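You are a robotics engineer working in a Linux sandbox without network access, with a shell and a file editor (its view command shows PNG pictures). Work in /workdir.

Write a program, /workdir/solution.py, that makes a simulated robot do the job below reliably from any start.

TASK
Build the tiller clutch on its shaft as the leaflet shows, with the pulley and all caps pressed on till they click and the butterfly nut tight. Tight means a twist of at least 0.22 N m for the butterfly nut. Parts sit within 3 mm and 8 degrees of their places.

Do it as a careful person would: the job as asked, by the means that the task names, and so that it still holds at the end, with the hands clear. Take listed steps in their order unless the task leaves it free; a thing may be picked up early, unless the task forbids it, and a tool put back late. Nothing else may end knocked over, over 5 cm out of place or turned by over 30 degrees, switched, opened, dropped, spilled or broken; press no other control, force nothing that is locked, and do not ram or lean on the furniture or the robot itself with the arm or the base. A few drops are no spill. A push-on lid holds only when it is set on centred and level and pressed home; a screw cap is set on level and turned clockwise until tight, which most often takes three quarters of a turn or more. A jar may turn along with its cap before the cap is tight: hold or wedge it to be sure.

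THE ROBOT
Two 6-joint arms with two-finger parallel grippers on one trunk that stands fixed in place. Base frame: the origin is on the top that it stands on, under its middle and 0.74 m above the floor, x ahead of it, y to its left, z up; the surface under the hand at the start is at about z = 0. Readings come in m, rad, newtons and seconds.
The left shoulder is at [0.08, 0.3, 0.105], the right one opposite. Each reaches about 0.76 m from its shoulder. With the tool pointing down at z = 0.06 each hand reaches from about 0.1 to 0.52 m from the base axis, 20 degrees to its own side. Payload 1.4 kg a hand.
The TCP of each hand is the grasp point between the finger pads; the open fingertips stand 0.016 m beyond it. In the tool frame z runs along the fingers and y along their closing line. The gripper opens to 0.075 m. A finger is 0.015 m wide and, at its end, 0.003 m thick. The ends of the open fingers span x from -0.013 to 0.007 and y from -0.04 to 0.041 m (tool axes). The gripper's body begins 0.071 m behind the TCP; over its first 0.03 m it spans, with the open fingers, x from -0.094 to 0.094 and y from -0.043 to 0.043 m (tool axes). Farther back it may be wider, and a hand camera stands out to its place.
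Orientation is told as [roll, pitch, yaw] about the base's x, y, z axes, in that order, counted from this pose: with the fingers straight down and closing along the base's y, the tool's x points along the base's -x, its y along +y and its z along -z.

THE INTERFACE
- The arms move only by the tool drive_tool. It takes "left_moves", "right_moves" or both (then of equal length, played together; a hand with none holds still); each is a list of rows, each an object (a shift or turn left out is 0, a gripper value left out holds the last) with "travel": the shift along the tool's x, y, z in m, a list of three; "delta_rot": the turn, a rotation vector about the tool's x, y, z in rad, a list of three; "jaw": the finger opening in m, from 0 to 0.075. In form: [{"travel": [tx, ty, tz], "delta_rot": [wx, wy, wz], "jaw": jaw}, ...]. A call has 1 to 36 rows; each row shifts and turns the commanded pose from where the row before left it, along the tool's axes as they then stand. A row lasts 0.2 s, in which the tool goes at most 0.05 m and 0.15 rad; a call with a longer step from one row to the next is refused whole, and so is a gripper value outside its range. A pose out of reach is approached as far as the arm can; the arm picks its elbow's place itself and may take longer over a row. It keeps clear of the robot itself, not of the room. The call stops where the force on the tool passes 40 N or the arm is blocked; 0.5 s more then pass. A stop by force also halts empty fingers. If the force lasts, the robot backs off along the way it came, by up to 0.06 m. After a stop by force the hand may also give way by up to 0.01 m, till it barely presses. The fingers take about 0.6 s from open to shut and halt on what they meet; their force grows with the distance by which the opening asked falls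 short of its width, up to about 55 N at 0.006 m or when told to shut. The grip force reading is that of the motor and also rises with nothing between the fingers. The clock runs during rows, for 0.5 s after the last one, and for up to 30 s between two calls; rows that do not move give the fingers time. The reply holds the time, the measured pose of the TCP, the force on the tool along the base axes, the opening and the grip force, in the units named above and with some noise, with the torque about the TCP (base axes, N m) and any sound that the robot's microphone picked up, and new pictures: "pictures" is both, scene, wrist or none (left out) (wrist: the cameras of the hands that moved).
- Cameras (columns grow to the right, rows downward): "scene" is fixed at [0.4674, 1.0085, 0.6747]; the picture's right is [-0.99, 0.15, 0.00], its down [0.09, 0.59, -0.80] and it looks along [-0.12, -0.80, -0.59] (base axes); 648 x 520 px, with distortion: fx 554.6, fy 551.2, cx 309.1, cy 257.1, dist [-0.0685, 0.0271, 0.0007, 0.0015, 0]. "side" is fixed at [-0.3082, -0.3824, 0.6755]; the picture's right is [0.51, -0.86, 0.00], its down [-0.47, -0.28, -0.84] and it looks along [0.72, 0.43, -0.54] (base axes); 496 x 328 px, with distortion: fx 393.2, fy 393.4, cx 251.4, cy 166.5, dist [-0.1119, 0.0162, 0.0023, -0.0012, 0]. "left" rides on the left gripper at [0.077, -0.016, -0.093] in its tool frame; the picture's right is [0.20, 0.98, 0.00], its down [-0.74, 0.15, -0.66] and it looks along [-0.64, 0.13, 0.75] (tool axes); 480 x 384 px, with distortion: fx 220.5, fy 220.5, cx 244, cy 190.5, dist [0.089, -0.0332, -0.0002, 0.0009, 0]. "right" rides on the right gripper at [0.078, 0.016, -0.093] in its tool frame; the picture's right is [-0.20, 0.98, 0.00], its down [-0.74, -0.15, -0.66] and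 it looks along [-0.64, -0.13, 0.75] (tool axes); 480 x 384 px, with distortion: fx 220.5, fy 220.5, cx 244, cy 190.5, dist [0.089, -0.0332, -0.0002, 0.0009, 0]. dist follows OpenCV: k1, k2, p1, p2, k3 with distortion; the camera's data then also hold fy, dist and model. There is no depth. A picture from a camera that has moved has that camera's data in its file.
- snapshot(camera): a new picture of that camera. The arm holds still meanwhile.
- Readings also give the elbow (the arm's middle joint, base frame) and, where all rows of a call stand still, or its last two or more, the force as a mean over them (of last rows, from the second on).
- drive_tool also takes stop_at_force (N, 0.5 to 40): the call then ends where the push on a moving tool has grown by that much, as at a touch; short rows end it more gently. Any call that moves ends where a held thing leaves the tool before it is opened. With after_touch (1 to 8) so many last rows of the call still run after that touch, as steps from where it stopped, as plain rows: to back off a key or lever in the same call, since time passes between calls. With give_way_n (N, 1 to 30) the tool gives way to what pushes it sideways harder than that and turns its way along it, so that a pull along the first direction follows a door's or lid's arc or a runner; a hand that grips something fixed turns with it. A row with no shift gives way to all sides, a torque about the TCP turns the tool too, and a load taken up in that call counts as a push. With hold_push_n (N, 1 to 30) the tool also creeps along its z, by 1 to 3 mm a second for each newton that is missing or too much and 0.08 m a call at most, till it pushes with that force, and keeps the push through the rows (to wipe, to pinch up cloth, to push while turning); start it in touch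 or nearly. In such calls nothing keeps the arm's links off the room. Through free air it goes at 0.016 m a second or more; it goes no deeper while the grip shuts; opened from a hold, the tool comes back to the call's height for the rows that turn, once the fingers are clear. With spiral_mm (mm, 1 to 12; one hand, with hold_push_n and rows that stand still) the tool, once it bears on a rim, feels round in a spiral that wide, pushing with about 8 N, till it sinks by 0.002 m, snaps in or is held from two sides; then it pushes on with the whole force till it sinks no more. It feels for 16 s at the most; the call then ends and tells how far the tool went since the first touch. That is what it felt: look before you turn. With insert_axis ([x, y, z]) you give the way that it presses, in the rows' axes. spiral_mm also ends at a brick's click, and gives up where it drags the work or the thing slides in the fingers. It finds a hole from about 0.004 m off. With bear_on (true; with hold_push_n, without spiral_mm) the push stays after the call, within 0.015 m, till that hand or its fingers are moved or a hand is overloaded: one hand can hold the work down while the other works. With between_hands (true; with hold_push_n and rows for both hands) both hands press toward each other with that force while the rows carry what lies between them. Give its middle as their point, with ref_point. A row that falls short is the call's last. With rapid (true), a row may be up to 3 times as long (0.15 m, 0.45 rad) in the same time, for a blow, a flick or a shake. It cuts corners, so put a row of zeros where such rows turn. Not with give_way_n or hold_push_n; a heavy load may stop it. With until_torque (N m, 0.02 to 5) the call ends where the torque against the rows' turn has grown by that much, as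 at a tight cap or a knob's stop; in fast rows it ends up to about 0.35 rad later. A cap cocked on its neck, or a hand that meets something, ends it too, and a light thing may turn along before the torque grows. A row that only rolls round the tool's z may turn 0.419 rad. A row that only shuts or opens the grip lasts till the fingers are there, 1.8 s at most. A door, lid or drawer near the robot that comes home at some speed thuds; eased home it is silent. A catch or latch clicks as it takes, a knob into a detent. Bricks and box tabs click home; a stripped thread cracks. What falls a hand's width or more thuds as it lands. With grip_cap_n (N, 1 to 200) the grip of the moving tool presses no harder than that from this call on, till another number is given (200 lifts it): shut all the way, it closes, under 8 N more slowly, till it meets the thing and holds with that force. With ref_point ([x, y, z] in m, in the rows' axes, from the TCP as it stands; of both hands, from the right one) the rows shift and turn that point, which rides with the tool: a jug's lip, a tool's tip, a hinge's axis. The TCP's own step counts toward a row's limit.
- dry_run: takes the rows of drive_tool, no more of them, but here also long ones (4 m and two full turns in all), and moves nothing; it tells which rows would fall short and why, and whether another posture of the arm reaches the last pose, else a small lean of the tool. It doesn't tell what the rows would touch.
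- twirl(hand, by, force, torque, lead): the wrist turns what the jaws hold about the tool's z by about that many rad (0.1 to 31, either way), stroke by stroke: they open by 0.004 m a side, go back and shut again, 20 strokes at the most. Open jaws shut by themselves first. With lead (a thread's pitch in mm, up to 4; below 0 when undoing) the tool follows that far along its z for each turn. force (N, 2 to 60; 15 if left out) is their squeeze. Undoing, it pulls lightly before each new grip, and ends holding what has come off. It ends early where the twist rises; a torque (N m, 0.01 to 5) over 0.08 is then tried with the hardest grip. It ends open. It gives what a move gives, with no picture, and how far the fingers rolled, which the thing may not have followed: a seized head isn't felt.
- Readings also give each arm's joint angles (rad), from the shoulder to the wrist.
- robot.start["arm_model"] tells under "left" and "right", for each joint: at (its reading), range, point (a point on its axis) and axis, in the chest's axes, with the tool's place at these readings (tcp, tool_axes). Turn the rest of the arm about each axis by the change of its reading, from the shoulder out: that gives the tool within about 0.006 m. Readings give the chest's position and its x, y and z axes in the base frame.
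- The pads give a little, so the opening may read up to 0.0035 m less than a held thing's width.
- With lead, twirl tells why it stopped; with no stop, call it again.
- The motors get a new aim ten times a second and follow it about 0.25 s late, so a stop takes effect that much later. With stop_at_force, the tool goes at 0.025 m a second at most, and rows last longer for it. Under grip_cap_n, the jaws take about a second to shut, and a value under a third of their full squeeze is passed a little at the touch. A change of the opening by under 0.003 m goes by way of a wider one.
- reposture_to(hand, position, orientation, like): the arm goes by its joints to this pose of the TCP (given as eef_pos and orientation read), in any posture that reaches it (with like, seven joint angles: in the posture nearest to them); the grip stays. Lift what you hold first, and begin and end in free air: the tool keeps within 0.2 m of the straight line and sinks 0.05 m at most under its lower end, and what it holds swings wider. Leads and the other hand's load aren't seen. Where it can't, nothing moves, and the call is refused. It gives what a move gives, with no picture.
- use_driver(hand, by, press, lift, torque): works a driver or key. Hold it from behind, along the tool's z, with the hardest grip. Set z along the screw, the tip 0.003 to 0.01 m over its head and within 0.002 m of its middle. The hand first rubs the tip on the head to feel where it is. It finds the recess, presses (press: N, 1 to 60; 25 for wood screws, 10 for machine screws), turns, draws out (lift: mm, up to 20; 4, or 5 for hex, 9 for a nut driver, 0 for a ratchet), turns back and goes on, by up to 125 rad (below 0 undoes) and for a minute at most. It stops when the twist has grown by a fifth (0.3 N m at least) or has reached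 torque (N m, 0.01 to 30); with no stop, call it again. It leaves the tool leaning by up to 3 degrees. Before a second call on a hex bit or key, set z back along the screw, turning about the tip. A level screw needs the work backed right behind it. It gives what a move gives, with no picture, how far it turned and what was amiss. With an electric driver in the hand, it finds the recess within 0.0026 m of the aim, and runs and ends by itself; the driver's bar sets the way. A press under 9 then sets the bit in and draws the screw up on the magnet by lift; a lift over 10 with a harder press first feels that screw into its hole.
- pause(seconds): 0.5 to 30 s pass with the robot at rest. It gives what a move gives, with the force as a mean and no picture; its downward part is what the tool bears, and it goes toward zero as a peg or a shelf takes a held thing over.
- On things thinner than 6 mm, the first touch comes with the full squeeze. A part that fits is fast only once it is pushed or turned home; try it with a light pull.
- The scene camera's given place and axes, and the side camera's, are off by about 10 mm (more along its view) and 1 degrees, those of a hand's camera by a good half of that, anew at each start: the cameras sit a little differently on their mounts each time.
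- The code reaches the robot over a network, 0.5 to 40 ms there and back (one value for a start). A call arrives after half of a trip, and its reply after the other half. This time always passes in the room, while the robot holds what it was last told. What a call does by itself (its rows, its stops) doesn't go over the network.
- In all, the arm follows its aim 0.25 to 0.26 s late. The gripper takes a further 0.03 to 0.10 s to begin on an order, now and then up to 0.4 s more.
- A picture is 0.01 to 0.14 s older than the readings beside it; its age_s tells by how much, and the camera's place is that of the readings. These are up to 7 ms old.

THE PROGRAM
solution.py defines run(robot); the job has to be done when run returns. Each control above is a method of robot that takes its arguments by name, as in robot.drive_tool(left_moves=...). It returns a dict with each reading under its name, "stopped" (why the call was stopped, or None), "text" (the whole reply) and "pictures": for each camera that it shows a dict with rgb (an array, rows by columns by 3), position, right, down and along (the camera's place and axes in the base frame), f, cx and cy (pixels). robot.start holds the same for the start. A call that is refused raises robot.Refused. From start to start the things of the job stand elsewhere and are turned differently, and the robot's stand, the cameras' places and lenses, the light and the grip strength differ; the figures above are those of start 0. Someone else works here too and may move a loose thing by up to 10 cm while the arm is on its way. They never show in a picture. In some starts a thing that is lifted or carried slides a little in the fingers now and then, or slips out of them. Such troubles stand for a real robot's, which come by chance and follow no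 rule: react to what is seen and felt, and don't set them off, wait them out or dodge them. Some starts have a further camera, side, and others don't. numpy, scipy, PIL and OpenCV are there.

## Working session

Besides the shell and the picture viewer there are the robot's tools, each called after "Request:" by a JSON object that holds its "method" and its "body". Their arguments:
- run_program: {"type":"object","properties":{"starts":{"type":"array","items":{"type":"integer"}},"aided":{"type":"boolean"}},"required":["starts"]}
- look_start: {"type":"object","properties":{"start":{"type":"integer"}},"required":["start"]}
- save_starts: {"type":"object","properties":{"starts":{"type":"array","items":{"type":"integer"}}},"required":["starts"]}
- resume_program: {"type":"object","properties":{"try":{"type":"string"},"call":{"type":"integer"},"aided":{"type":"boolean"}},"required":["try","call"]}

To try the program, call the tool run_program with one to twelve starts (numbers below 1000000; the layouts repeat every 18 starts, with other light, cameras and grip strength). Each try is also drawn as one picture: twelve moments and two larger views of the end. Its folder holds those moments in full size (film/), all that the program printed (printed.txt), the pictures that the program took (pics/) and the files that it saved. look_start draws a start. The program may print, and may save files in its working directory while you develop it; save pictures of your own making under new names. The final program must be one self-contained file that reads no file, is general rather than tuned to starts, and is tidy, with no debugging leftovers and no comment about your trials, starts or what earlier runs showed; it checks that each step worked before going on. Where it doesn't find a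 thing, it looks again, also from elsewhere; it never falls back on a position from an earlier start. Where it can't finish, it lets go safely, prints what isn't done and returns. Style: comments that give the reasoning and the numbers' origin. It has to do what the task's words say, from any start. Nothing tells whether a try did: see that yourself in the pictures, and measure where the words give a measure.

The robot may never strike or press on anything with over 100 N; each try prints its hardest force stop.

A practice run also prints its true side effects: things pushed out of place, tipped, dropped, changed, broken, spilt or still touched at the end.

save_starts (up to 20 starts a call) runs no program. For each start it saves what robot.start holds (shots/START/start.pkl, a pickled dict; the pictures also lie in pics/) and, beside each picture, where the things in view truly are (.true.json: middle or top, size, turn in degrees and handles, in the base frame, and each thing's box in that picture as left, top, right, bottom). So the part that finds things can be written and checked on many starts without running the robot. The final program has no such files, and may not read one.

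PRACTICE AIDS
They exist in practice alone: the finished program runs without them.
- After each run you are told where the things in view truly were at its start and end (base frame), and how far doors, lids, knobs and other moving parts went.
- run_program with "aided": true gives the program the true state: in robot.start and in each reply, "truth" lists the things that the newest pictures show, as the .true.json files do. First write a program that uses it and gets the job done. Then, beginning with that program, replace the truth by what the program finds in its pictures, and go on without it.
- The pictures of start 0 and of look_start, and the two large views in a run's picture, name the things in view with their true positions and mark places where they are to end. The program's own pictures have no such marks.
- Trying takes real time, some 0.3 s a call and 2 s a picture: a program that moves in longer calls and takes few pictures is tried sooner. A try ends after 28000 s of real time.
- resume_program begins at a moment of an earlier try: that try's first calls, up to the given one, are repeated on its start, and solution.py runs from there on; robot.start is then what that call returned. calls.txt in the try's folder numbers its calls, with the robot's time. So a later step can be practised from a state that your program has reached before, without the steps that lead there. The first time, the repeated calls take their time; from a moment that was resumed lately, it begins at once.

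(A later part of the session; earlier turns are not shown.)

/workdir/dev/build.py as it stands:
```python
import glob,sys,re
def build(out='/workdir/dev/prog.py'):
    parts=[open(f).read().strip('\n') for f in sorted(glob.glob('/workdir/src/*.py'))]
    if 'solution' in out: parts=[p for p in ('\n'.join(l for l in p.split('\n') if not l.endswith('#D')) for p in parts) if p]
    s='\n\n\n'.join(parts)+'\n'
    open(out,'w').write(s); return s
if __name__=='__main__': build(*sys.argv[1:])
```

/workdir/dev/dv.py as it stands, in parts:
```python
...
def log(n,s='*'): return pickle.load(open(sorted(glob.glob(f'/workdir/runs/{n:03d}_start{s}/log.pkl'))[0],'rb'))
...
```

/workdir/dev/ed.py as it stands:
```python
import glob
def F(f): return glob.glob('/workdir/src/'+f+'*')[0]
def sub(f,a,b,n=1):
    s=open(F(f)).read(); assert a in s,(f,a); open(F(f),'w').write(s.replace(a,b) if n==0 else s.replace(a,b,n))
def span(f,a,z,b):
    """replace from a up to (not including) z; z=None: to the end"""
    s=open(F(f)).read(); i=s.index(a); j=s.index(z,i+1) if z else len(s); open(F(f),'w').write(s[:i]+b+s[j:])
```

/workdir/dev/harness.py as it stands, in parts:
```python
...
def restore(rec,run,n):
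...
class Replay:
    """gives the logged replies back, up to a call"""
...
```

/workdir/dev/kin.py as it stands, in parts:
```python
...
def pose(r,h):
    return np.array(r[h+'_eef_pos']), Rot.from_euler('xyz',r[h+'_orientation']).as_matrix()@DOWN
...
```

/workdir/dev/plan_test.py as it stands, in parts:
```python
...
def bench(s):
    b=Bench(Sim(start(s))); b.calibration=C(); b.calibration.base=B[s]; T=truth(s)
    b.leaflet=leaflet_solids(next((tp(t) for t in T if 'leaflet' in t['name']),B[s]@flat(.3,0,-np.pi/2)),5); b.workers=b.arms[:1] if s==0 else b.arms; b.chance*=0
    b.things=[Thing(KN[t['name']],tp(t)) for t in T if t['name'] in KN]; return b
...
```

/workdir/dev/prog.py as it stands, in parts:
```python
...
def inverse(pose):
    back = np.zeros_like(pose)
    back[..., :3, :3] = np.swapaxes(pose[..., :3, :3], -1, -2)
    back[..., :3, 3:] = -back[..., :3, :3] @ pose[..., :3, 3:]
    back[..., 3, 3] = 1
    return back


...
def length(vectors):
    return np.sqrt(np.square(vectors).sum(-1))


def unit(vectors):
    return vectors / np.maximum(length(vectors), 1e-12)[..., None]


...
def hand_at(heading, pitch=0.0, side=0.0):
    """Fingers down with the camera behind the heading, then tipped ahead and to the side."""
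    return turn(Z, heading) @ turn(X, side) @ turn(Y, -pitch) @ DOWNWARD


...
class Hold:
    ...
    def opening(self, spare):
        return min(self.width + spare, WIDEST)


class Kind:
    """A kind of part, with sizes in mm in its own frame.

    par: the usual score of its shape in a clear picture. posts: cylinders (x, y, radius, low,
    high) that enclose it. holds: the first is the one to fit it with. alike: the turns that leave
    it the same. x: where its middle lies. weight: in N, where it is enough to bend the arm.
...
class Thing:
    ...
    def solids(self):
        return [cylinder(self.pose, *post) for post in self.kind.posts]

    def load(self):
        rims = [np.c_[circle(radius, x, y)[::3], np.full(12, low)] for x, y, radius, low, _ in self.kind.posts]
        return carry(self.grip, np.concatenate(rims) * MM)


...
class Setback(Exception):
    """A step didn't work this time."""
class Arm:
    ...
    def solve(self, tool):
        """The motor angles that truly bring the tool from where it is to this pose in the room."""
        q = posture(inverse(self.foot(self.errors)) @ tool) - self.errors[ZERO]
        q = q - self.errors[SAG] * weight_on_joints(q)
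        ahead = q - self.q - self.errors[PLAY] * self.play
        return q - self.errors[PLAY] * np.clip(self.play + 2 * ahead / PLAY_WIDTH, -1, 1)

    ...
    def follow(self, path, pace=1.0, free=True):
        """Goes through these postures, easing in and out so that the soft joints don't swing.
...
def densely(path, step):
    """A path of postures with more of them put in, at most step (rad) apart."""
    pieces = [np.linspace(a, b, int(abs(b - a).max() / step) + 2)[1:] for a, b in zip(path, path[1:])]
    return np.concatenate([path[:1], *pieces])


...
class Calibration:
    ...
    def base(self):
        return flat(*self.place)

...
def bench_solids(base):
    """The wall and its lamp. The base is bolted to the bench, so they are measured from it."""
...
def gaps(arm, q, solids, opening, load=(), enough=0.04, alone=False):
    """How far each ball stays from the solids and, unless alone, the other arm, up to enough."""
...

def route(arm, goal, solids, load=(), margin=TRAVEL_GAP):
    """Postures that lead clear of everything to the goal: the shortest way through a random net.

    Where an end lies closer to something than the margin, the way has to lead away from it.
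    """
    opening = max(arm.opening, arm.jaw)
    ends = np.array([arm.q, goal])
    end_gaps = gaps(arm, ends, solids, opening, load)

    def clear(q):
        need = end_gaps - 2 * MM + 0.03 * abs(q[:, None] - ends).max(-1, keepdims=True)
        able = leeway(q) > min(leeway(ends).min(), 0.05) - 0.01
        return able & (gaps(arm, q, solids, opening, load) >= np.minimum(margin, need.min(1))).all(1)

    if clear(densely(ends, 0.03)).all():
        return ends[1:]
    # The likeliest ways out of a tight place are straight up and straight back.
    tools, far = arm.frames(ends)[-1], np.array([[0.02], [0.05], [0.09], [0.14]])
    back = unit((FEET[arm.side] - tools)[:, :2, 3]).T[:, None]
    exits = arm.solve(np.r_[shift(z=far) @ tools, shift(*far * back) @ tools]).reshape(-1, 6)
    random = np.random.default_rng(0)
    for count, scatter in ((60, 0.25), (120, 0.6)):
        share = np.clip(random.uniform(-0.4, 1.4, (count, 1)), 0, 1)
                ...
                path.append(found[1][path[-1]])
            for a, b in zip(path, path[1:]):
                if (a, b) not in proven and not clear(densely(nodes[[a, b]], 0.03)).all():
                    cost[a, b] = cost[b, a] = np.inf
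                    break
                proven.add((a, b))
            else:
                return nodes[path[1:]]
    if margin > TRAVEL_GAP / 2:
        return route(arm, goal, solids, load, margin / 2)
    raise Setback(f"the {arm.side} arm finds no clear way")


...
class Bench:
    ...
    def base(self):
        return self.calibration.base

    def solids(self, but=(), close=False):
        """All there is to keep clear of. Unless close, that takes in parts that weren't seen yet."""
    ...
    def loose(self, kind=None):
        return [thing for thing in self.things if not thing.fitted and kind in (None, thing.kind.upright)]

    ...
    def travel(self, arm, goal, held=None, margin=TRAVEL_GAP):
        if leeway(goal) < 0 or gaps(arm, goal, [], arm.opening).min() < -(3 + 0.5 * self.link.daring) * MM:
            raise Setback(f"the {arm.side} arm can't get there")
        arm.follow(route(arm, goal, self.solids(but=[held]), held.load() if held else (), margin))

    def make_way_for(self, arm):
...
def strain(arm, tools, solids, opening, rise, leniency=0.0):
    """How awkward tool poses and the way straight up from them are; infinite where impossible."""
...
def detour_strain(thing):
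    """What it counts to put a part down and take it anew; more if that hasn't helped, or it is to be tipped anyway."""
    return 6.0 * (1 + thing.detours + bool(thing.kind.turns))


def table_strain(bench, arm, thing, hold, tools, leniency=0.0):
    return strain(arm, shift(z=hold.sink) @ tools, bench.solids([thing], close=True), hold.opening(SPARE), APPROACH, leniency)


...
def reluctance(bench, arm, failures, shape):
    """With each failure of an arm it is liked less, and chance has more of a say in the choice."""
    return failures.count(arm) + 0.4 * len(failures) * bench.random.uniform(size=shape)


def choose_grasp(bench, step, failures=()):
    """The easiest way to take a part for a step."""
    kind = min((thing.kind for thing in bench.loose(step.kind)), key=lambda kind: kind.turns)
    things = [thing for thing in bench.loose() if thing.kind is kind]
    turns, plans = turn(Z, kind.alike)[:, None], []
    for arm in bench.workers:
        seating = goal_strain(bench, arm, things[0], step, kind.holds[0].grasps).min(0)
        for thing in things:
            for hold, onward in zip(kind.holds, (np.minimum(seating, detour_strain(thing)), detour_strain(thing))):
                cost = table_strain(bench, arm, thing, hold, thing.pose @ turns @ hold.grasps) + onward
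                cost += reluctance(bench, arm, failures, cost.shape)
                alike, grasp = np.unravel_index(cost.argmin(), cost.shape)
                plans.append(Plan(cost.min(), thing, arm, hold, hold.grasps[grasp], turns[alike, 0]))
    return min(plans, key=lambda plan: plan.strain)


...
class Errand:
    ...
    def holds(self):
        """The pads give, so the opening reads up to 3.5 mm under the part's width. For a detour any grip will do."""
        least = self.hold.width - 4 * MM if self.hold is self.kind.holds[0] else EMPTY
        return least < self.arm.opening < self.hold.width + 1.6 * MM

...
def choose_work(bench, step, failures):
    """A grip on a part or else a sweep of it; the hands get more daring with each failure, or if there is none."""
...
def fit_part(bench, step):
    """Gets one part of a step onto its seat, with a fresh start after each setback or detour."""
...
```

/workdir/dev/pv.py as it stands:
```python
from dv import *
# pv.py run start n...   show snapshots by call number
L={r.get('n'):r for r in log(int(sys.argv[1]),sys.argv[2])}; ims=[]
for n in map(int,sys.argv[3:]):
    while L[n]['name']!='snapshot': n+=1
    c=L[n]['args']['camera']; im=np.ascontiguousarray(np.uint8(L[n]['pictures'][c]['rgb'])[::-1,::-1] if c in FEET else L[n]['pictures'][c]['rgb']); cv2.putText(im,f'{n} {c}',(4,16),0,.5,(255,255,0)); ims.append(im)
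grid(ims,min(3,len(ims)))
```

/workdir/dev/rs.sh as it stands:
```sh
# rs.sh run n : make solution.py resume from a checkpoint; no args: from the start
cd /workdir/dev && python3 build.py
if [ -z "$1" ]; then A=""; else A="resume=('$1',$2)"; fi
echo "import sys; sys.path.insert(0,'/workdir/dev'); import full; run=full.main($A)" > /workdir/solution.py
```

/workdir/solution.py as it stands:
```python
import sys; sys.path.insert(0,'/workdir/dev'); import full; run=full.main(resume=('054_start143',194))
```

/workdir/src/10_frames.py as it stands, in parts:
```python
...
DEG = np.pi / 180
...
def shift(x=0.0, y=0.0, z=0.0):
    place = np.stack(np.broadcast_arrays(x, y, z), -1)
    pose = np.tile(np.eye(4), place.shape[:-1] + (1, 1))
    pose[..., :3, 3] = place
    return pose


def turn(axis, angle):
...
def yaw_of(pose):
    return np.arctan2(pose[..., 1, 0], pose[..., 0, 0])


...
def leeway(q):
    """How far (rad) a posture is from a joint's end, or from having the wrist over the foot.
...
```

```bash
cd /workdir/dev; sed -n '/^def leeway/,/^def /p' ../src/10_frames.py; cat > t82.py <<'EOF'
from t73 import *
prog.note=lambda *a:None; prog.print=print
def state():
    L=log(54,143); R=Replay(L,199,194); b=restore(R,'054_start143',194)
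    try: fit_part(b,STEPS[1])
    except StopAsyncIteration: pass
    return b
if __name__=='__main__':
  b=state(); th=b.loose(PIN_CAP)[0]; a=b.arms[0]; print(th.pose[:3,3],a.q,b.link.daring,b.leaflet[1].pose[:3,3],b.leaflet[1].half,b.base[:3,3],yaw_of(b.base)/DEG)
  H=PIN_CAP.holds[0]; T=th.pose@turn(Z,ROUND)[:,None]@H.grasps
  for name,so in (('none',[]),('wall',bench_solids(b.base)),('leaf',b.leaflet),('all',b.solids([th],close=True))):
    c=strain(a,T,so,.03,APPROACH); print(name,np.isfinite(c).sum(),[(int(i*10),round(-.6+.1*j,1),round(float(c[i,j]))) for i,j in zip(*map(lambda x:x.tolist(),np.unravel_index(np.argsort(c,None)[:12],c.shape))) if np.isfinite(c[i,j])])
  for i,j in np.argwhere(np.isfinite(c)):
    for h in (.045,.08,.12,.16):
        q=a.solve(shift(z=h)@T[i,j]); g=gaps(a,q,b.solids(),.03)[0]; print(i,j,h,q,leeway(q).round(2),(g.min()*1000).round(1),g.argmin(), np.flatnonzero(g<.005))
EOF
python3 t82.py; python3 pv.py 54 143 198
```

```text
def leeway(q):
    """How far (rad) a posture is from a joint's end, or from having the wrist over the foot.

    There the swing is undefined, and the robot refuses the rows.
    """
    upper, fore, wrist = np.moveaxis(np.cumsum(q[..., 1:4], -1), -1, 0)
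    out = UPPER_ARM * np.sin(upper) + np.hypot(*FOREARM) * np.sin(fore - STRAIGHT_ELBOW) + WRIST * np.sin(wrist)
    return np.nan_to_num(np.minimum(np.minimum(q - LOWEST, HIGHEST - q).min(-1), 3 * out - 0.05), nan=-1.0)


def weight_on_joints(q):
Trying again, as the pin cap doesn't show where it was.
[0.16 0.37 0.  ] [-0.7  -0.36  2.45  1.24 -0.18  0.66] 12 [0.42 0.37 0.  ] [0.21 0.1  0.  ] [0.4  0.05 0.  ] 89.69388679515701
none 169 [(340, 0.0, 1), (340, -0.1, 1), (350, 0.0, 1), (350, -0.1, 1), (340, 0.1, 1), (230, -0.1, 1), (350, 0.1, 1), (340, -0.2, 1), (350, -0.2, 1), (230, 0.0, 1), (230, -0.2, 1), (220, -0.2, 2)]
wall 122 [(230, -0.1, 1), (230, 0.0, 1), (230, -0.2, 1), (340, 0.1, 2), (220, -0.2, 2), (220, -0.1, 2), (340, 0.2, 2), (350, 0.1, 2), (220, -0.3, 2), (220, 0.0, 2), (230, 0.1, 2), (210, -0.2, 2)]
leaf 34 [(350, -0.3, 2), (0, -0.2, 2), (350, -0.4, 2), (0, -0.1, 2), (340, -0.4, 2), (350, -0.5, 2), (0, -0.3, 2), (340, -0.5, 2), (350, -0.2, 2), (0, -0.4, 2), (340, -0.3, 2), (330, -0.5, 3)]
all 2 [(0, 0.6, 20), (180, -0.1, 28)]
0 12 0.045 [ 0.05 -0.7   2.53  1.32 -0.58 -1.71] 0.2 -5.1 34 [ 19  23  27  31  34 107]
0 12 0.08 [ 0.05 -0.69  2.39  1.45 -0.58 -1.7 ] 0.08 -1.4 23 [19 23 27]
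0 12 0.12 [ 0.05 -0.66  2.22  1.59 -0.58 -1.7 ] -0.06 3.9 19 [19]
0 12 0.16 [ 0.06 -0.61  2.04  1.72 -0.58 -1.69] -0.19 15.4 113 []
18 5 0.045 [ 0.07 -0.72  2.54  1.28 -0.08  1.49] 0.19 -4.4 23 [ 19  23  27  30  34 108 111]
18 5 0.08 [ 0.07 -0.71  2.4   1.41 -0.08  1.49] 0.13 -2.7 34 [34]
18 5 0.12 [ 0.08 -0.68  2.23  1.55 -0.08  1.49] -0.01 10.5 106 []
18 5 0.16 [ 0.08 -0.63  2.05  1.68 -0.08  1.5 ] -0.15 21.5 90 []
```

View /workdir/runs/055_start143/film.png

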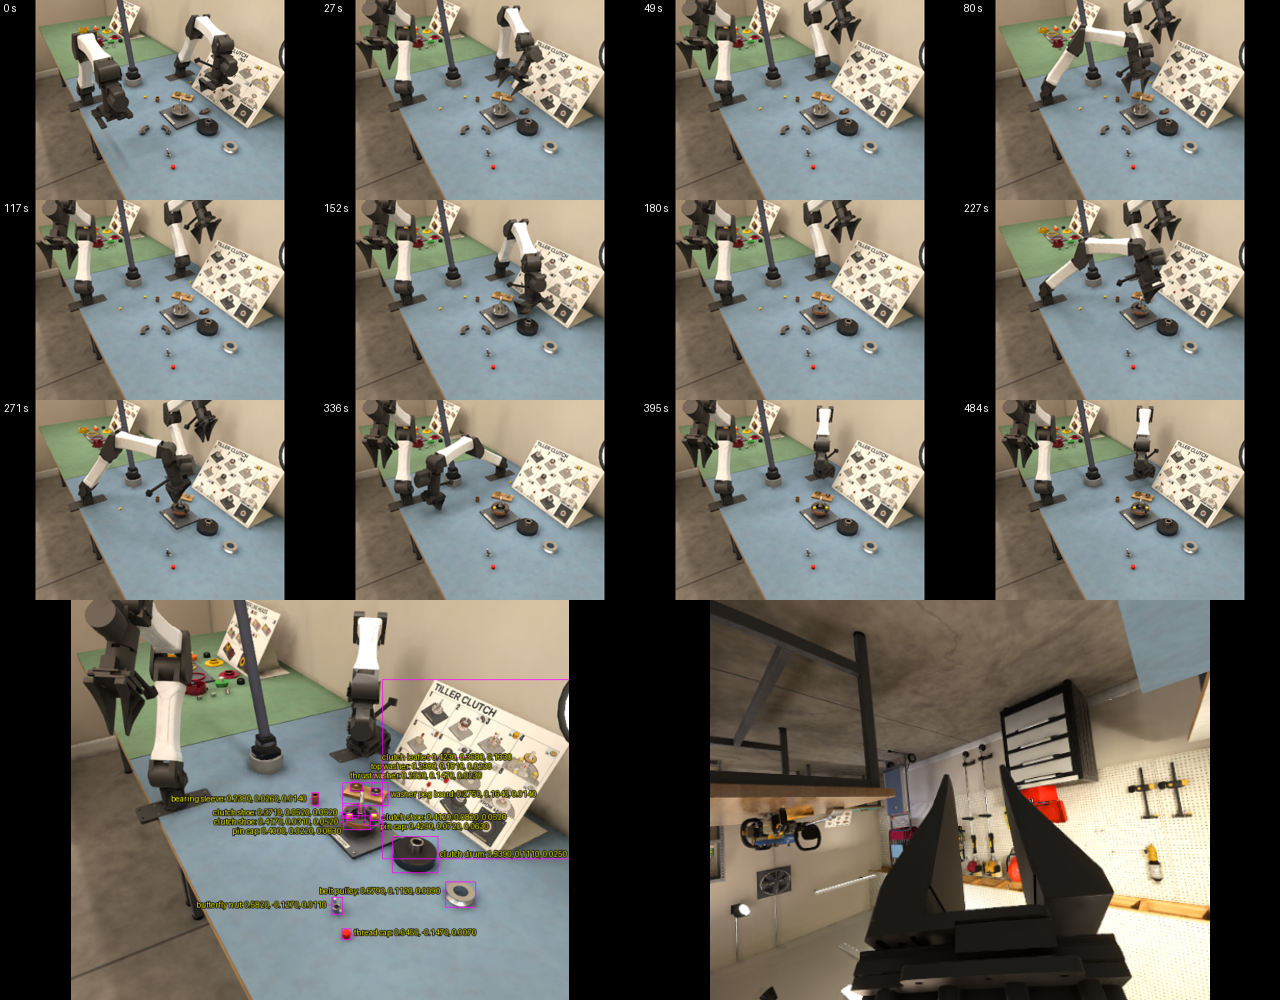

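```bash
cd /workdir/dev; cat > t83.py <<'EOF'
from t82 import *
b=state(); th=b.loose(PIN_CAP)[0]; a=b.arms[0]; print(yaw_of(th.pose)/DEG)
p=np.arange(-.6,.96,.1); so=b.solids([th],close=True)
for d in (0,4,12):
  b.link.daring=d
  for side in (-.3,-.15,0,.15,.3):
    G=shift(z=(3+15*abs(np.sin(side)))*MM)@shift(5*MM*np.sin(p),0,FINGER_FRONT*MM*abs(np.sin(p)))@hand_at(0,p,side)@inverse(FINGERTIPS)
    T=shift(*th.pose[:3,3])@turn(Z,ROUND)[:,None]@G
    for a in b.arms:
      c=strain(a,T,so,.03,APPROACH)
      if np.isfinite(c).any(): print(d,side,a.side,np.isfinite(c).sum(),[(int(i*10),round(-.6+.1*j,1),round(float(c[i,j]))) for i,j in zip(*map(lambda x:x.tolist(),np.unravel_index(np.argsort(c,None)[:8],c.shape))) if np.isfinite(c[i,j])])
a=b.arms[0]; H=PIN_CAP.holds[0]; T=th.pose@turn(Z,ROUND)[:,None]@H.grasps
for i,j in ((35,3),(0,4),(0,5),(0,6),(0,7),(0,8)):
    q=a.solve(T[i,j]); g=gaps(a,q,bench_solids(b.base),.03)[0]; g2=gaps(a,q,b.leaflet,.03)[0]; print(i,j,q,(g.min()*1000).round(),g.argmin(),(g2.min()*1000).round(),g2.argmin())
EOF
python3 t83.py; grep -rn "wall" /workdir/dev/*.py -l | head
```

```text
Trying again, as the pin cap doesn't show where it was.
97.75115748766721
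4 -0.15 left 2 [(90, 0.1, 3), (80, 0.1, 7)]
12 -0.3 left 3 [(90, 0.1, 24), (90, 0.2, 27), (80, 0.3, 31)]
12 -0.15 left 7 [(90, 0.1, 3), (100, 0.1, 4), (80, 0.1, 7), (70, 0.4, 16), (110, 0.5, 18), (70, 0.1, 18), (110, 0.1, 20)]
12 0 left 1 [(90, 0.6, 19)]
12 0.15 left 2 [(320, 0.5, 30), (290, -0.1, 32)]
35 3 [ 1.05 -0.1   2.46  1.01  0.15 -0.48] -68.0 15 15.0 11
0 4 [ 1.08 -0.25  2.54  0.98  0.13 -0.64] -53.0 15 10.0 108
0 5 [ 1.01 -0.36  2.57  0.97  0.08 -0.72] -35.0 15 6.0 12
0 6 [ 0.93 -0.47  2.61  0.96  0.01 -0.8 ] -14.0 15 6.0 12
0 7 [ 0.83 -0.56  2.63  0.96 -0.06 -0.9 ] 8.0 15 -8.0 14
0 8 [ 0.71 -0.64  2.66  0.97 -0.15 -1.01] 10.0 34 -23.0 14
/workdir/dev/prog.py
/workdir/dev/t26.py
/workdir/dev/t82.py
```

```bash
cd /workdir/dev; cat > /tmp/e5.py <<'EOF'
from ed import *
sub('27','''        return min(self.width + spare, WIDEST)
''','''        return min(self.width + spare, WIDEST)

    def askew(self, lean=0.15):
        """The same with the hand leaning to either side, which may fit where an upright one doesn't."""
        hold, leans = copy(self), FINGERTIPS @ turn(X, np.array([-lean, lean])) @ inverse(FINGERTIPS)
        hold.grasps = shift(z=lean * self.opening(0.016) / 2) @ (self.grasps[:, None] @ leans).reshape(-1, 4, 4)
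        return hold
''')
span('80','''            for hold, onward in zip(kind.holds''','''                cost += reluctance(bench, arm, failures, cost.shape)
                alike''','''            for hold in kind.holds + [kind.holds[-1].askew()] * (bench.link.daring >= 8):
                onward = np.minimum(seating if hold is kind.holds[0] else np.inf, detour_strain(thing))
                cost = table_strain(bench, arm, thing, hold, thing.pose @ turns @ hold.grasps) + onward
''')
EOF
PYTHONPATH=. python3 /tmp/e5.py; cat > t84.py <<'EOF'
from t82 import *
b=state(); th=b.loose(PIN_CAP)[0]; a=b.arms[0]
w,p=choose_work(b,STEPS[1],[a]); print(b.link.daring,p.strain); tool=th.pose@p.turn@p.grasp; a.jaw=a.opening=.03
for h in (0,.045,.08,.12,.16):
    q=a.solve(shift(z=h)@tool); g=gaps(a,q,b.solids(),.03)[0]; print(h,q,leeway(q).round(2),(g[:40].min()*1000).round(1),g[:40].argmin(), np.flatnonzero(g[:40]<.01))
t=time.time()
try: print(route(a,a.solve(shift(z=APPROACH)@tool),b.solids()))
except Setback as e: print(e)
print(time.time()-t)
EOF
python3 t84.py
```

```text
Trying again, as the pin cap doesn't show where it was.
8 10.202225585161159
0 [ 0.99 -0.67  2.68  0.93  0.09 -0.57] 0.24 0.8 15 [15 34]
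0.045 [ 0.99 -0.7   2.51  1.13  0.09 -0.57] 0.24 0.7 15 [15 34]
0.08 [ 0.99 -0.68  2.36  1.26  0.09 -0.56] 0.24 0.8 15 [15]
0.12 [ 1.   -0.65  2.19  1.4   0.09 -0.56] 0.14 0.7 15 [15]
0.16 [ 1.   -0.6   2.    1.53  0.09 -0.56] 0.0 0.6 15 [15]
the left arm finds no clear way
1.0157301425933838
```

```bash
cd /workdir/dev; grep -n "route(" ../src/*.py; cat > /tmp/e6.py <<'EOF'
from ed import *
span('60','def route(arm','''    if clear(densely(ends''','''def route(arm, ends, room, margin):
    """The shortest clear way between two postures through a random net, or None. room gives a posture's gaps.

    Where an end lies closer to something than the margin, the way has to lead away from it.
    """
    end_gaps = room(ends)

    def clear(q):
        need = end_gaps - 2 * MM + 0.03 * abs(q[:, None] - ends).max(-1, keepdims=True)
        able = leeway(q) > min(leeway(ends).min(), 0.05) - 0.01
        return able & (room(q) >= np.minimum(margin, need.min(1))).all(1)

''')
sub('60','''    if margin > TRAVEL_GAP / 2:
        return route(arm, goal, solids, load, margin / 2)
    raise Setback(f"the {arm.side} arm finds no clear way")
''','''    return route(arm, ends, room, margin / 2) if margin > TRAVEL_GAP / 2 else None


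def way_out(q, room):
    """Short steps out of a tight place, each to where the arm is least crowded, as long as that helps."""
    way, steps = [q], 0.03 * unit(np.random.default_rng(0).normal(size=(200, 6)))
    while len(way) < 40 and room(way[-1]).min() < TRAVEL_GAP:
        near = np.r_[way[-1:], way[-1] + steps]
        best = np.argmin(np.exp(-room(near) / (5 * MM)).sum(1) + np.exp(2 - leeway(near) / 0.03))
        if not best:
            break
        way.append(near[best])
    return np.array(way)
''')
sub('70','''        arm.follow(route(arm, goal, self.solids(but=[held]), held.load() if held else (), margin))
''','''        room = partial(gaps, arm, solids=self.solids(but=[held]), opening=max(arm.opening, arm.jaw), load=held.load() if held else ())
        way = route(arm, np.array([arm.q, goal]), room, margin)
        legs = [(way, 1.0)]
        # Only an arm whose errors are known may creep through narrow places.
        if way is None and arm in self.workers:
            out, back = way_out(arm.q, room), way_out(goal, room)[::-1]
            way = route(arm, np.array([out[-1], back[0]]), room, margin)
            legs = [(out, 0.25), (way, 1.0), (back, 0.25)]
        if way is None:
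            raise Setback(f"the {arm.side} arm finds no clear way")
        for leg, pace in legs:
            arm.follow(leg, pace)
''')
EOF
PYTHONPATH=. python3 /tmp/e6.py; cat > t84.py <<'EOF'
from t82 import *
b=state(); th=b.loose(PIN_CAP)[0]; a=b.arms[0]
w,p=choose_work(b,STEPS[1],[a]); print(b.link.daring,p.strain); tool=th.pose@p.turn@p.grasp; a.jaw=a.opening=.03
def fol(leg,pace): print(pace,len(leg)); print(np.c_[leg,gaps(a,leg,b.solids(),.03).min(1)*1000][::2])
a.follow=fol; t=time.time()
b.travel(a,a.solve(shift(z=APPROACH)@tool))
print(time.time()-t)
EOF
python3 t84.py; bash rs.sh 054_start143 194
```

```text
../src/60_room.py:136:def route(arm, goal, solids, load=(), margin=TRAVEL_GAP):
../src/60_room.py:178:        return route(arm, goal, solids, load, margin / 2)
../src/70_bench.py:58:        arm.follow(route(arm, goal, self.solids(but=[held]), held.load() if held else (), margin))
Trying again, as the pin cap doesn't show where it was.
8 10.202225585161159
0.25 5
[[-0.7  -0.36  2.45  1.24 -0.18  0.66  7.41]
 [-0.71 -0.36  2.41  1.26 -0.16  0.64 14.6 ]
 [-0.72 -0.37  2.36  1.26 -0.15  0.65 20.78]]
1.0 3
[[-0.25 -0.66  1.59  1.39  0.02  0.31 40.  ]
 [ 1.05 -0.87  2.39  1.17 -0.01 -0.51 22.29]]
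0.25 11
[[ 1.05 -0.87  2.39  1.17 -0.01 -0.51 22.29]
 [ 1.03 -0.85  2.42  1.15  0.02 -0.5  19.18]
 [ 1.02 -0.81  2.43  1.14  0.04 -0.51 12.63]
 [ 1.01 -0.78  2.46  1.14  0.06 -0.53  6.34]
 [ 1.   -0.73  2.48  1.13  0.07 -0.55  2.23]
 [ 0.99 -0.7   2.51  1.13  0.09 -0.57  0.75]]
6.115432262420654
```

Request:
{"method": "resume_program", "body": {"try": "054_start143", "call": 194}}

```text
start 143: the program ran to its end; ended at 815 s after 89 calls; force stops 0; side effects: none; picture: runs/056_start143/film.png
truly, at the start (base frame, m): clutch shoe middle [0.436, 0.183, 0.007], turned 2.0 degrees; clutch shoe middle [0.455, -0.056, 0.007], turned 90.0 degrees; clutch shoe middle [0.408, -0.143, 0.007], turned -149.0 degrees; thrust washer middle [0.252, 0.147, 0.023], turned 36.0 degrees; bearing sleeve middle [0.238, 0.026, 0.014], turned 91.0 degrees; clutch drum middle [0.539, 0.111, 0.025], turned 25.0 degrees; top washer middle [0.298, 0.181, 0.023], turned 36.0 degrees; pin cap middle [0.175, -0.014, 0.005], turned -52.0 degrees; pin cap middle [0.17, 0.296, 0.005], turned 83.0 degrees; pin cap middle [0.206, -0.174, 0.005], turned 132.0 degrees; belt pulley middle [0.679, 0.112, 0.009], turned 79.0 degrees; butterfly nut middle [0.582, -0.127, 0.011], turned 168.0 degrees; thread cap middle [0.645, -0.147, 0.007], turned 162.0 degrees; clutch leaflet middle [0.423, 0.368, 0.133], turned 0.0 degrees; washer peg board middle [0.275, 0.164, 0.014], turned 36.0 degrees
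truly, at the end (base frame, m): clutch shoe middle [0.417, 0.031, 0.052], turned -53.0 degrees; clutch shoe middle [0.412, 0.082, 0.052], turned 65.0 degrees; clutch shoe middle [0.371, 0.052, 0.052], turned -175.0 degrees; thrust washer middle [0.252, 0.147, 0.023], turned 36.0 degrees; bearing sleeve middle [0.238, 0.026, 0.014], turned 91.0 degrees; clutch drum middle [0.539, 0.111, 0.025], turned 25.0 degrees; top washer middle [0.298, 0.181, 0.023], turned 36.0 degrees; pin cap middle [0.4, 0.022, 0.063], turned 0.0 degrees; pin cap middle [0.165, 0.366, 0.005], turned 76.0 degrees; pin cap middle [0.429, 0.072, 0.063], turned -160.0 degrees; belt pulley middle [0.679, 0.112, 0.009], turned 79.0 degrees; butterfly nut middle [0.582, -0.127, 0.011], turned 168.0 degrees; thread cap middle [0.645, -0.147, 0.007], turned 162.0 degrees; washer peg board middle [0.275, 0.164, 0.014], turned 36.0 degrees; clutch leaflet middle [0.423, 0.368, 0.133], turned 0.0 degrees
198 pin cap doesn't show where it was.
200 left arm finds no clear way.
202 left arm finds no clear way.
215 left arm finds no clear way.
216 Recovering by other means, as the left arm finds no clear way.
216 Recovering by other means, as the left arm finds no clear way.
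224 Leaving out a look, as the left arm finds no clear way.
224 Leaving out a look, as the left arm finds no clear way.
224 Leaving out a look, as the left arm finds no clear way.
224 Leaving out a look, as the left arm finds no clear way.
244 left arm finds no clear way.
246 left arm finds no clear way.
248 left arm finds no clear way.
250 left arm finds no clear way.
252 left arm finds no clear way.
254 left arm finds no clear way.
256 left arm finds no clear way.
258 left arm finds no clear way.
260 left arm finds no clear way.
262 left arm finds no clear way.
264 left arm finds no clear way.
266 left arm finds no clear way.
268 left arm finds no clear way.
270 left arm finds no clear way.
272 left arm finds no clear way.
274 left arm finds no clear way.
276 left arm finds no clear way.
278 left arm finds no clear way.
280 left arm finds no clear way.
282 left arm finds no clear way.
283 GAVE UP the pin cap didn't go on in 24 attempts
```

```bash
cd /workdir/dev; awk '$1+0>=198 && $1+0<=246' ../runs/056_start143/trace.txt | cut -c1-110; cat > t85.py <<'EOF'
from t73 import *
prog.note=lambda *a:None; prog.print=lambda *a:None
C=[]; tr=Bench.travel
def travel(s,arm,goal,held=None,margin=TRAVEL_GAP):
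    try: tr(s,arm,goal,held,margin)
    except Setback as e:
        r=s.link.robot; s.link.robot=None; C.append(pickle.dumps((s,arm,goal,held))); s.link.robot=r; raise
Bench.travel=travel
L=log(56,143); R=Replay(L,250,194); b=restore(R,'054_start143',194)
try: fit_part(b,STEPS[1])
except (StopAsyncIteration,AssertionError) as e: print(repr(e))
pickle.dump(C,open('t85.pkl','wb'))
for c in C:
    s,arm,goal,held=pickle.loads(c)
    room = partial(gaps, arm, solids=s.solids(but=[held]), opening=max(arm.opening, arm.jaw), load=held.load() if held else ())
    o,k=way_out(arm.q,room),way_out(goal,room); T=TUCKED+[-.3,0,0,0,0,0]
    for w in (o,k): print(len(w),w[0],w[-1],(room(w[[0,-1]]).min(1)*1000).round(),leeway(w[-1]).round(2),route(arm,np.array([w[-1],T]),room,.02) is not None)
    print()
EOF
python3 t85.py
```

```text
  198 confirm [ -1.3 -15.    0.    0.    0.    0.2] 0.01 
198 ! Trying again, as the pin cap doesn't show where it was.
 199 plan pin cap left  10.1 0.2 [0.16 0.37] 
200 ! Trying again, as the left arm finds no clear way.
 201 plan pin cap left  11.0 0.2 [0.16 0.37] 
202 ! Trying again, as the left arm finds no clear way.
 203 plan pin cap left  12.8 0.2 [0.16 0.37] 
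  210 confirm [ 0.9 -2.   0.   0.   0.  -0.3] 1.0 
  213 closed [1.4 0.8 0.2] 0.0128 
  215 grip [-0.2  0.2 -0.2  0.  -0.   0. ] 0.9 
  215 wide [ 0.3  0.2 -0.6  0.  -2.4  0. ] 0.91 
215 ! Trying again, as the left arm finds no clear way.
216 ! Recovering by other means, as the left arm finds no clear way.
216 ! Recovering by other means, as the left arm finds no clear way.
224 ! search [0.45 0.11] ['pin cap']
224 ! Leaving out a look, as the left arm finds no clear way.
224 ! search [0.27 0.15] ['pin cap']
224 ! Leaving out a look, as the left arm finds no clear way.
224 ! search [0.34 0.1 ] ['pin cap']
224 ! Leaving out a look, as the left arm finds no clear way.
224 ! search [0.23 0.01] ['pin cap']
224 ! Leaving out a look, as the left arm finds no clear way.
224 ! search [ 0.62 -0.14] ['pin cap']
  230 base [0. 0. 0. 0. 0. 0.] 0.0 
230 ! search [0.67 0.11] ['pin cap']
  234 base [ 1.5 -2.5 -0.2 -0.4 -0.  -0. ] 0.69 
234 ! search [0.54 0.08] ['pin cap']
  237 base [ 0.9 -0.7  0.1 -0.1 -0.   0. ] 0.39 
237 ! search [0.37 0.02] ['pin cap']
  240 base [-0.5 -0.6 -0.2  0.1  0.5  0.3] 0.62 
240 ! search [0.18 0.29] ['pin cap']
 243 plan pin cap left  19.8 0.2 [0.17 0.36] 
244 ! Trying again, as the left arm finds no clear way.
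 245 plan pin cap left  20.5 0.2 [0.17 0.36] 
246 ! Trying again, as the left arm finds no clear way.
StopAsyncIteration()
5 [-0.7  -0.36  2.46  1.24 -0.18  0.66] [-0.72 -0.37  2.36  1.26 -0.14  0.65] [ 7. 21.] 0.27 True
10 [ 1.   -0.7   2.51  1.13  0.09 -0.59] [ 1.04 -0.86  2.4   1.18  0.01 -0.52] [ 1. 22.] 0.17 True

5 [-0.7  -0.36  2.45  1.24 -0.18  0.65] [-0.72 -0.37  2.36  1.26 -0.14  0.65] [ 7. 21.] 0.27 True
10 [ 1.   -0.7   2.51  1.13  0.09 -0.59] [ 1.04 -0.86  2.4   1.18  0.01 -0.52] [ 1. 22.] 0.17 True

9 [ 0.99 -0.7   2.5   1.12  0.09 -0.58] [ 1.03 -0.86  2.42  1.18  0.01 -0.55] [ 1. 20.] 0.17 True
2 [-1.31  0.48  1.44  1.04  0.12 -0.28] [-1.3   0.46  1.43  1.04  0.12 -0.27] [10. 21.] 0.49 True

9 [ 0.99 -0.71  2.5   1.12  0.09 -0.58] [ 1.03 -0.86  2.42  1.18  0.01 -0.56] [ 1. 21.] 0.17 True
2 [-1.31  0.48  1.44  1.04  0.12 -0.28] [-1.3   0.46  1.43  1.04  0.12 -0.27] [10. 21.] 0.49 True

9 [ 0.99 -0.71  2.5   1.12  0.09 -0.58] [ 1.03 -0.86  2.42  1.18  0.01 -0.56] [ 1. 21.] 0.17 True
2 [-1.31  0.48  1.44  1.04  0.12 -0.28] [-1.3   0.46  1.43  1.04  0.12 -0.27] [10. 21.] 0.49 True

9 [ 0.99 -0.71  2.52  1.1   0.09 -0.58] [ 1.04 -0.87  2.44  1.13  0.03 -0.51] [ 2. 20.] 0.17 False
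1 [-0.13 -0.17  2.23  0.61  0.37 -1.66] [-0.13 -0.17  2.23  0.61  0.37 -1.66] [40. 40.] 0.4 True

9 [ 0.99 -0.71  2.52  1.1   0.09 -0.58] [ 1.04 -0.87  2.44  1.13  0.03 -0.51] [ 2. 20.] 0.17 False
1 [-0.06 -0.45  2.23  1.09  0.33 -0.62] [-0.06 -0.45  2.23  1.09  0.33 -0.62] [35. 35.] 0.42 True

9 [ 0.99 -0.71  2.52  1.1   0.09 -0.58] [ 1.04 -0.87  2.44  1.13  0.03 -0.51] [ 2. 20.] 0.17 False
1 [-0.05  0.39  1.58  1.27  0.59 -0.24] [-0.05  0.39  1.58  1.27  0.59 -0.24] [40. 40.] 0.27 True

9 [ 0.99 -0.71  2.52  1.1   0.09 -0.58] [ 1.04 -0.87  2.44  1.13  0.03 -0.51] [ 2. 20.] 0.17 False
1 [-0.42 -0.35  2.34  0.82  0.53 -1.12] [-0.42 -0.35  2.34  0.82  0.53 -1.12] [40. 40.] 0.5 True

1 [-0.55 -0.62  2.19  1.34 -0.09 -0.67] [-0.55 -0.62  2.19  1.34 -0.09 -0.67] [40. 40.] 0.2 True
11 [ 0.96 -0.73  2.52  1.14  0.04 -0.84] [ 1.04 -0.88  2.42  1.15 -0.05 -0.78] [-3. 21.] 0.17 True

1 [-0.54 -0.62  2.19  1.34 -0.09 -0.67] [-0.54 -0.62  2.19  1.34 -0.09 -0.67] [40. 40.] 0.2 True
11 [ 0.96 -0.73  2.52  1.14  0.04 -0.84] [ 1.04 -0.88  2.42  1.15 -0.05 -0.78] [-3. 21.] 0.17 True

1 [-0.55 -0.62  2.19  1.34 -0.09 -0.67] [-0.55 -0.62  2.19  1.34 -0.09 -0.67] [40. 40.] 0.2 True
12 [ 0.96 -0.7   2.51  1.12  0.07 -0.66] [ 1.05 -0.87  2.41  1.17 -0.01 -0.55] [-3. 22.] 0.17 False

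1 [-0.55 -0.62  2.19  1.34 -0.09 -0.67] [-0.55 -0.62  2.19  1.34 -0.09 -0.67] [40. 40.] 0.2 True
11 [ 0.96 -0.73  2.52  1.14  0.04 -0.84] [ 1.04 -0.88  2.42  1.15 -0.05 -0.78] [-3. 21.] 0.17 True
```

```bash
cd /workdir/dev; cat > /tmp/e7.py <<'EOF'
from ed import *
span('60','''    """Short steps out of a tight''','''        if not best:''','''    """Short steps out of a tight place, each to where the arm is less crowded or more tucked, as long as there is one."""
    way, steps = [q], 0.03 * unit(np.random.default_rng(0).normal(size=(150, 6)))
    while len(way) < 50 and room(way[-1]).min() < 1.9 * TRAVEL_GAP:
        near = np.r_[way[-1:], way[-1] + steps]
        crowding = np.exp(-room(near) / (5 * MM)).sum(1) + np.exp(2 - leeway(near) / 0.03)
        best = np.argmin(crowding + 0.5 * length((near - TUCKED)[:, 1:5]))
''')
EOF
PYTHONPATH=. python3 /tmp/e7.py; cat > t86.py <<'EOF'
from t73 import *
for c in pickle.load(open('t85.pkl','rb')):
    s,arm,goal,held=pickle.loads(c); t=time.time()
    room = partial(gaps, arm, solids=s.solids(but=[held]), opening=max(arm.opening, arm.jaw), load=held.load() if held else ())
    o,k=way_out(arm.q,room),way_out(goal,room)
    print([(len(w),w[-1],(room(w[[0,-1]]).min(1)*1000).round()) for w in (o,k)],route(arm,np.array([o[-1],k[-1]]),room,.02) is not None,round(time.time()-t,1))
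EOF
python3 t86.py; bash rs.sh 054_start143 194
```

```text
[(11, array([-0.74, -0.41,  2.23,  1.26, -0.2 ,  0.63]), array([ 7., 38.])), (50, array([ 1.02, -0.66,  1.68,  1.38, -0.07, -0.63]), array([ 1., 20.]))] True 1.3
[(11, array([-0.74, -0.41,  2.23,  1.26, -0.2 ,  0.63]), array([ 7., 38.])), (50, array([ 1.02, -0.66,  1.68,  1.38, -0.07, -0.63]), array([ 1., 20.]))] True 1.3
[(50, array([ 1.03, -0.66,  1.68,  1.39, -0.05, -0.65]), array([ 1., 22.])), (4, array([-1.33,  0.43,  1.4 ,  1.06,  0.12, -0.28]), array([10., 39.]))] True 1.3
[(43, array([ 1.  , -0.68,  1.76,  1.38, -0.11, -0.63]), array([ 1., 23.])), (4, array([-1.33,  0.43,  1.4 ,  1.06,  0.12, -0.28]), array([10., 39.]))] True 2.7
[(43, array([ 1.  , -0.68,  1.76,  1.38, -0.11, -0.63]), array([ 1., 23.])), (4, array([-1.33,  0.43,  1.4 ,  1.06,  0.12, -0.28]), array([10., 39.]))] True 2.8
[(50, array([ 1.06, -0.69,  1.75,  1.39, -0.05, -0.67]), array([ 2., 22.])), (1, array([-0.13, -0.17,  2.23,  0.61,  0.37, -1.66]), array([40., 40.]))] True 1.6
[(50, array([ 1.06, -0.69,  1.75,  1.39, -0.05, -0.67]), array([ 2., 22.])), (2, array([-0.06, -0.45,  2.21,  1.09,  0.32, -0.63]), array([35., 38.]))] True 1.5
[(50, array([ 1.06, -0.69,  1.75,  1.39, -0.05, -0.67]), array([ 2., 22.])), (1, array([-0.05,  0.39,  1.58,  1.27,  0.59, -0.24]), array([40., 40.]))] True 1.3
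[(50, array([ 1.06, -0.69,  1.75,  1.39, -0.05, -0.67]), array([ 2., 22.])), (1, array([-0.42, -0.35,  2.34,  0.82,  0.53, -1.12]), array([40., 40.]))] True 2.2
[(1, array([-0.55, -0.62,  2.19,  1.34, -0.09, -0.67]), array([40., 40.])), (49, array([ 1.09, -0.72,  1.83,  1.39, -0.05, -0.66]), array([-3., 23.]))] True 3.9
[(1, array([-0.54, -0.62,  2.19,  1.34, -0.09, -0.67]), array([40., 40.])), (49, array([ 1.09, -0.72,  1.83,  1.39, -0.05, -0.66]), array([-3., 23.]))] True 3.9
[(1, array([-0.55, -0.62,  2.19,  1.34, -0.09, -0.67]), array([40., 40.])), (47, array([ 1.05, -0.7 ,  1.8 ,  1.39, -0.09, -0.59]), array([-3., 23.]))] True 1.5
[(1, array([-0.55, -0.62,  2.19,  1.34, -0.09, -0.67]), array([40., 40.])), (49, array([ 1.09, -0.72,  1.83,  1.39, -0.05, -0.66]), array([-3., 23.]))] True 3.9
```

Request:
{"method": "resume_program", "body": {"try": "054_start143", "call": 194}}

```text
start 143: the program ran to its end; ended at 1042 s after 355 calls; force stops 0; side effects: none; picture: runs/057_start143/film.png
truly, at the start (base frame, m): clutch shoe middle [0.436, 0.183, 0.007], turned 2.0 degrees; clutch shoe middle [0.455, -0.056, 0.007], turned 90.0 degrees; clutch shoe middle [0.408, -0.143, 0.007], turned -149.0 degrees; thrust washer middle [0.252, 0.147, 0.023], turned 36.0 degrees; bearing sleeve middle [0.238, 0.026, 0.014], turned 91.0 degrees; clutch drum middle [0.539, 0.111, 0.025], turned 25.0 degrees; top washer middle [0.298, 0.181, 0.023], turned 36.0 degrees; pin cap middle [0.175, -0.014, 0.005], turned -52.0 degrees; pin cap middle [0.17, 0.296, 0.005], turned 83.0 degrees; pin cap middle [0.206, -0.174, 0.005], turned 132.0 degrees; belt pulley middle [0.679, 0.112, 0.009], turned 79.0 degrees; butterfly nut middle [0.582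, -0.127, 0.011], turned 168.0 degrees; thread cap middle [0.645, -0.147, 0.007], turned 162.0 degrees; clutch leaflet middle [0.423, 0.368, 0.133], turned 0.0 degrees; washer peg board middle [0.275, 0.164, 0.014], turned 36.0 degrees
truly, at the end (base frame, m): clutch shoe middle [0.417, 0.031, 0.052], turned -53.0 degrees; clutch shoe middle [0.412, 0.082, 0.052], turned 65.0 degrees; clutch shoe middle [0.371, 0.052, 0.052], turned -175.0 degrees; thrust washer middle [0.4, 0.055, 0.067], turned -17.0 degrees; bearing sleeve middle [0.4, 0.055, 0.083], turned 100.0 degrees; clutch drum middle [0.4, 0.055, 0.071], turned 9.0 degrees; top washer middle [0.4, 0.056, 0.098], turned -1.0 degrees; pin cap middle [0.4, 0.022, 0.063], turned 0.0 degrees; pin cap middle [0.371, 0.072, 0.063], turned -3.0 degrees; belt pulley middle [0.4, 0.055, 0.081], turned 57.0 degrees; butterfly nut middle [0.4, 0.055, 0.11], turned 116.0 degrees; thread cap middle [0.4, 0.055, 0.122], turned -118.0 degrees; clutch leaflet middle [0.423, 0.368, 0.133], turned 0.0 degrees; washer peg board middle [0.274, 0.165, 0.014], turned 36.0 degrees
198 pin cap doesn't show where it was.
504 thread cap needs another grip than it seemed.
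DONE clicks 5
```

```bash
cd /workdir/dev; python3 build.py /workdir/solution.py; cd ..; wc solution.py; awk 'length>130{print FILENAME":"NR": "length}' src/*.py | wc -l; for f in src/*.py; do awk -v f=$f 'length>128 && !/#D/{print f":"NR": "$0}' $f; done; grep -n -i "note(\|#D\|trial\|earlier\|start [0-9]\|open(\|pickle\|truth" solution.py; sed -n 1,22p solution.py; python3 -m pyflakes solution.py 2>&1 | head
```

```text
  2426  15756 122086 solution.py
10
src/20_shapes.py:98:     ends = np.clip([(posts[:, 3] + 0.3 - points[..., Z]) / ray[..., Z], (posts[:, 4] - 0.3 - points[..., Z]) / ray[..., Z]], 0, 1)
src/25_parts.py:73:     edges = [prism(eye, circle(radius), low, high, ANY) for _, _, radius, low, high in flanges] + [bore(eye, circle(15.15), 0, 17.4, ANY)]
src/25_parts.py:78:     edges = [prism(eye, circle(48.5), 0, 27, ANY, 2.7, 2.5), loop(circle(15.1), 48.8, BRIGHTER, 2), bore(eye, circle(10.2), 0, 48.8)]
src/27_kinds.py:72:         self.righted = shift(z=lift) @ toward.middle @ turn(Z, -spin * DEG) @ turn(Y, -min(tip, angle) * DEG) @ inverse(self.middle)
src/27_kinds.py:110: PULLEY_ON_EDGE = Fallen(PULLEY, 90, 28.2, 0.58, [Hold(56, 18, EITHER_WAY), Hold(18, 35, CROSSWISE)], tip=70, shape=pulley_from_side)
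src/27_kinds.py:127:     *(Fallen(NUT, 90, 8.6, 0.62, [Hold(38.5, -1, EITHER_WAY, 4), Hold(40, 1, ANY_WAY)], tip=69, spin=spin, shape=nut_from_side) for spin in (70, 110)),
src/40_arm.py:124:         effort = np.max([length(steps[:, :3]) / 0.04, length(steps[:, 3:]) / 0.115, abs(np.diff(path, axis=0)).max(1) / 0.15], 0)
src/55_spotting.py:102:     guesses[6:] = [guess for guess in guesses[6:] if guess[1].upright is guesses[0][1].upright and guess[0] > guesses[0][0] - 0.15]
src/70_bench.py:36:             solids += [cylinder(self.base, *post) for post in (BASE_POSTS if close else [(0, 0, 43, 0, 65), (0, 0, 8, 0, SHAFT_TOP)])]
src/70_bench.py:58:         room = partial(gaps, arm, solids=self.solids(but=[held]), opening=max(arm.opening, arm.jaw), load=held.load() if held else ())
src/80_planning.py:102:         onward.append((table_strain(bench, taker, thing, final, spots[:, :, None] @ final.grasps[good]) + seating[good]).min(-1))
src/85_handling.py:107:         x, z, angle = combinations(np.arange(-ahead, ahead + 1), np.arange(-down, min(down, 2) + 1), np.arange(-tip, tip + 0.01, 0.1))
"""Builds the tiller clutch on its shaft."""

from collections import namedtuple
from copy import copy
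from functools import partial

import cv2
import numpy as np
from scipy.sparse.csgraph import dijkstra
from scipy.spatial import cKDTree
from scipy.spatial.transform import Rotation


# --------------------------------------------------------------------------------------------
# Frames. A pose is a 4 x 4 matrix; every helper also takes whole stacks of them.
# --------------------------------------------------------------------------------------------

MM = 0.001
DEG = np.pi / 180
X, Y, Z = 0, 1, 2
python3.13: No module named pyflakes
```

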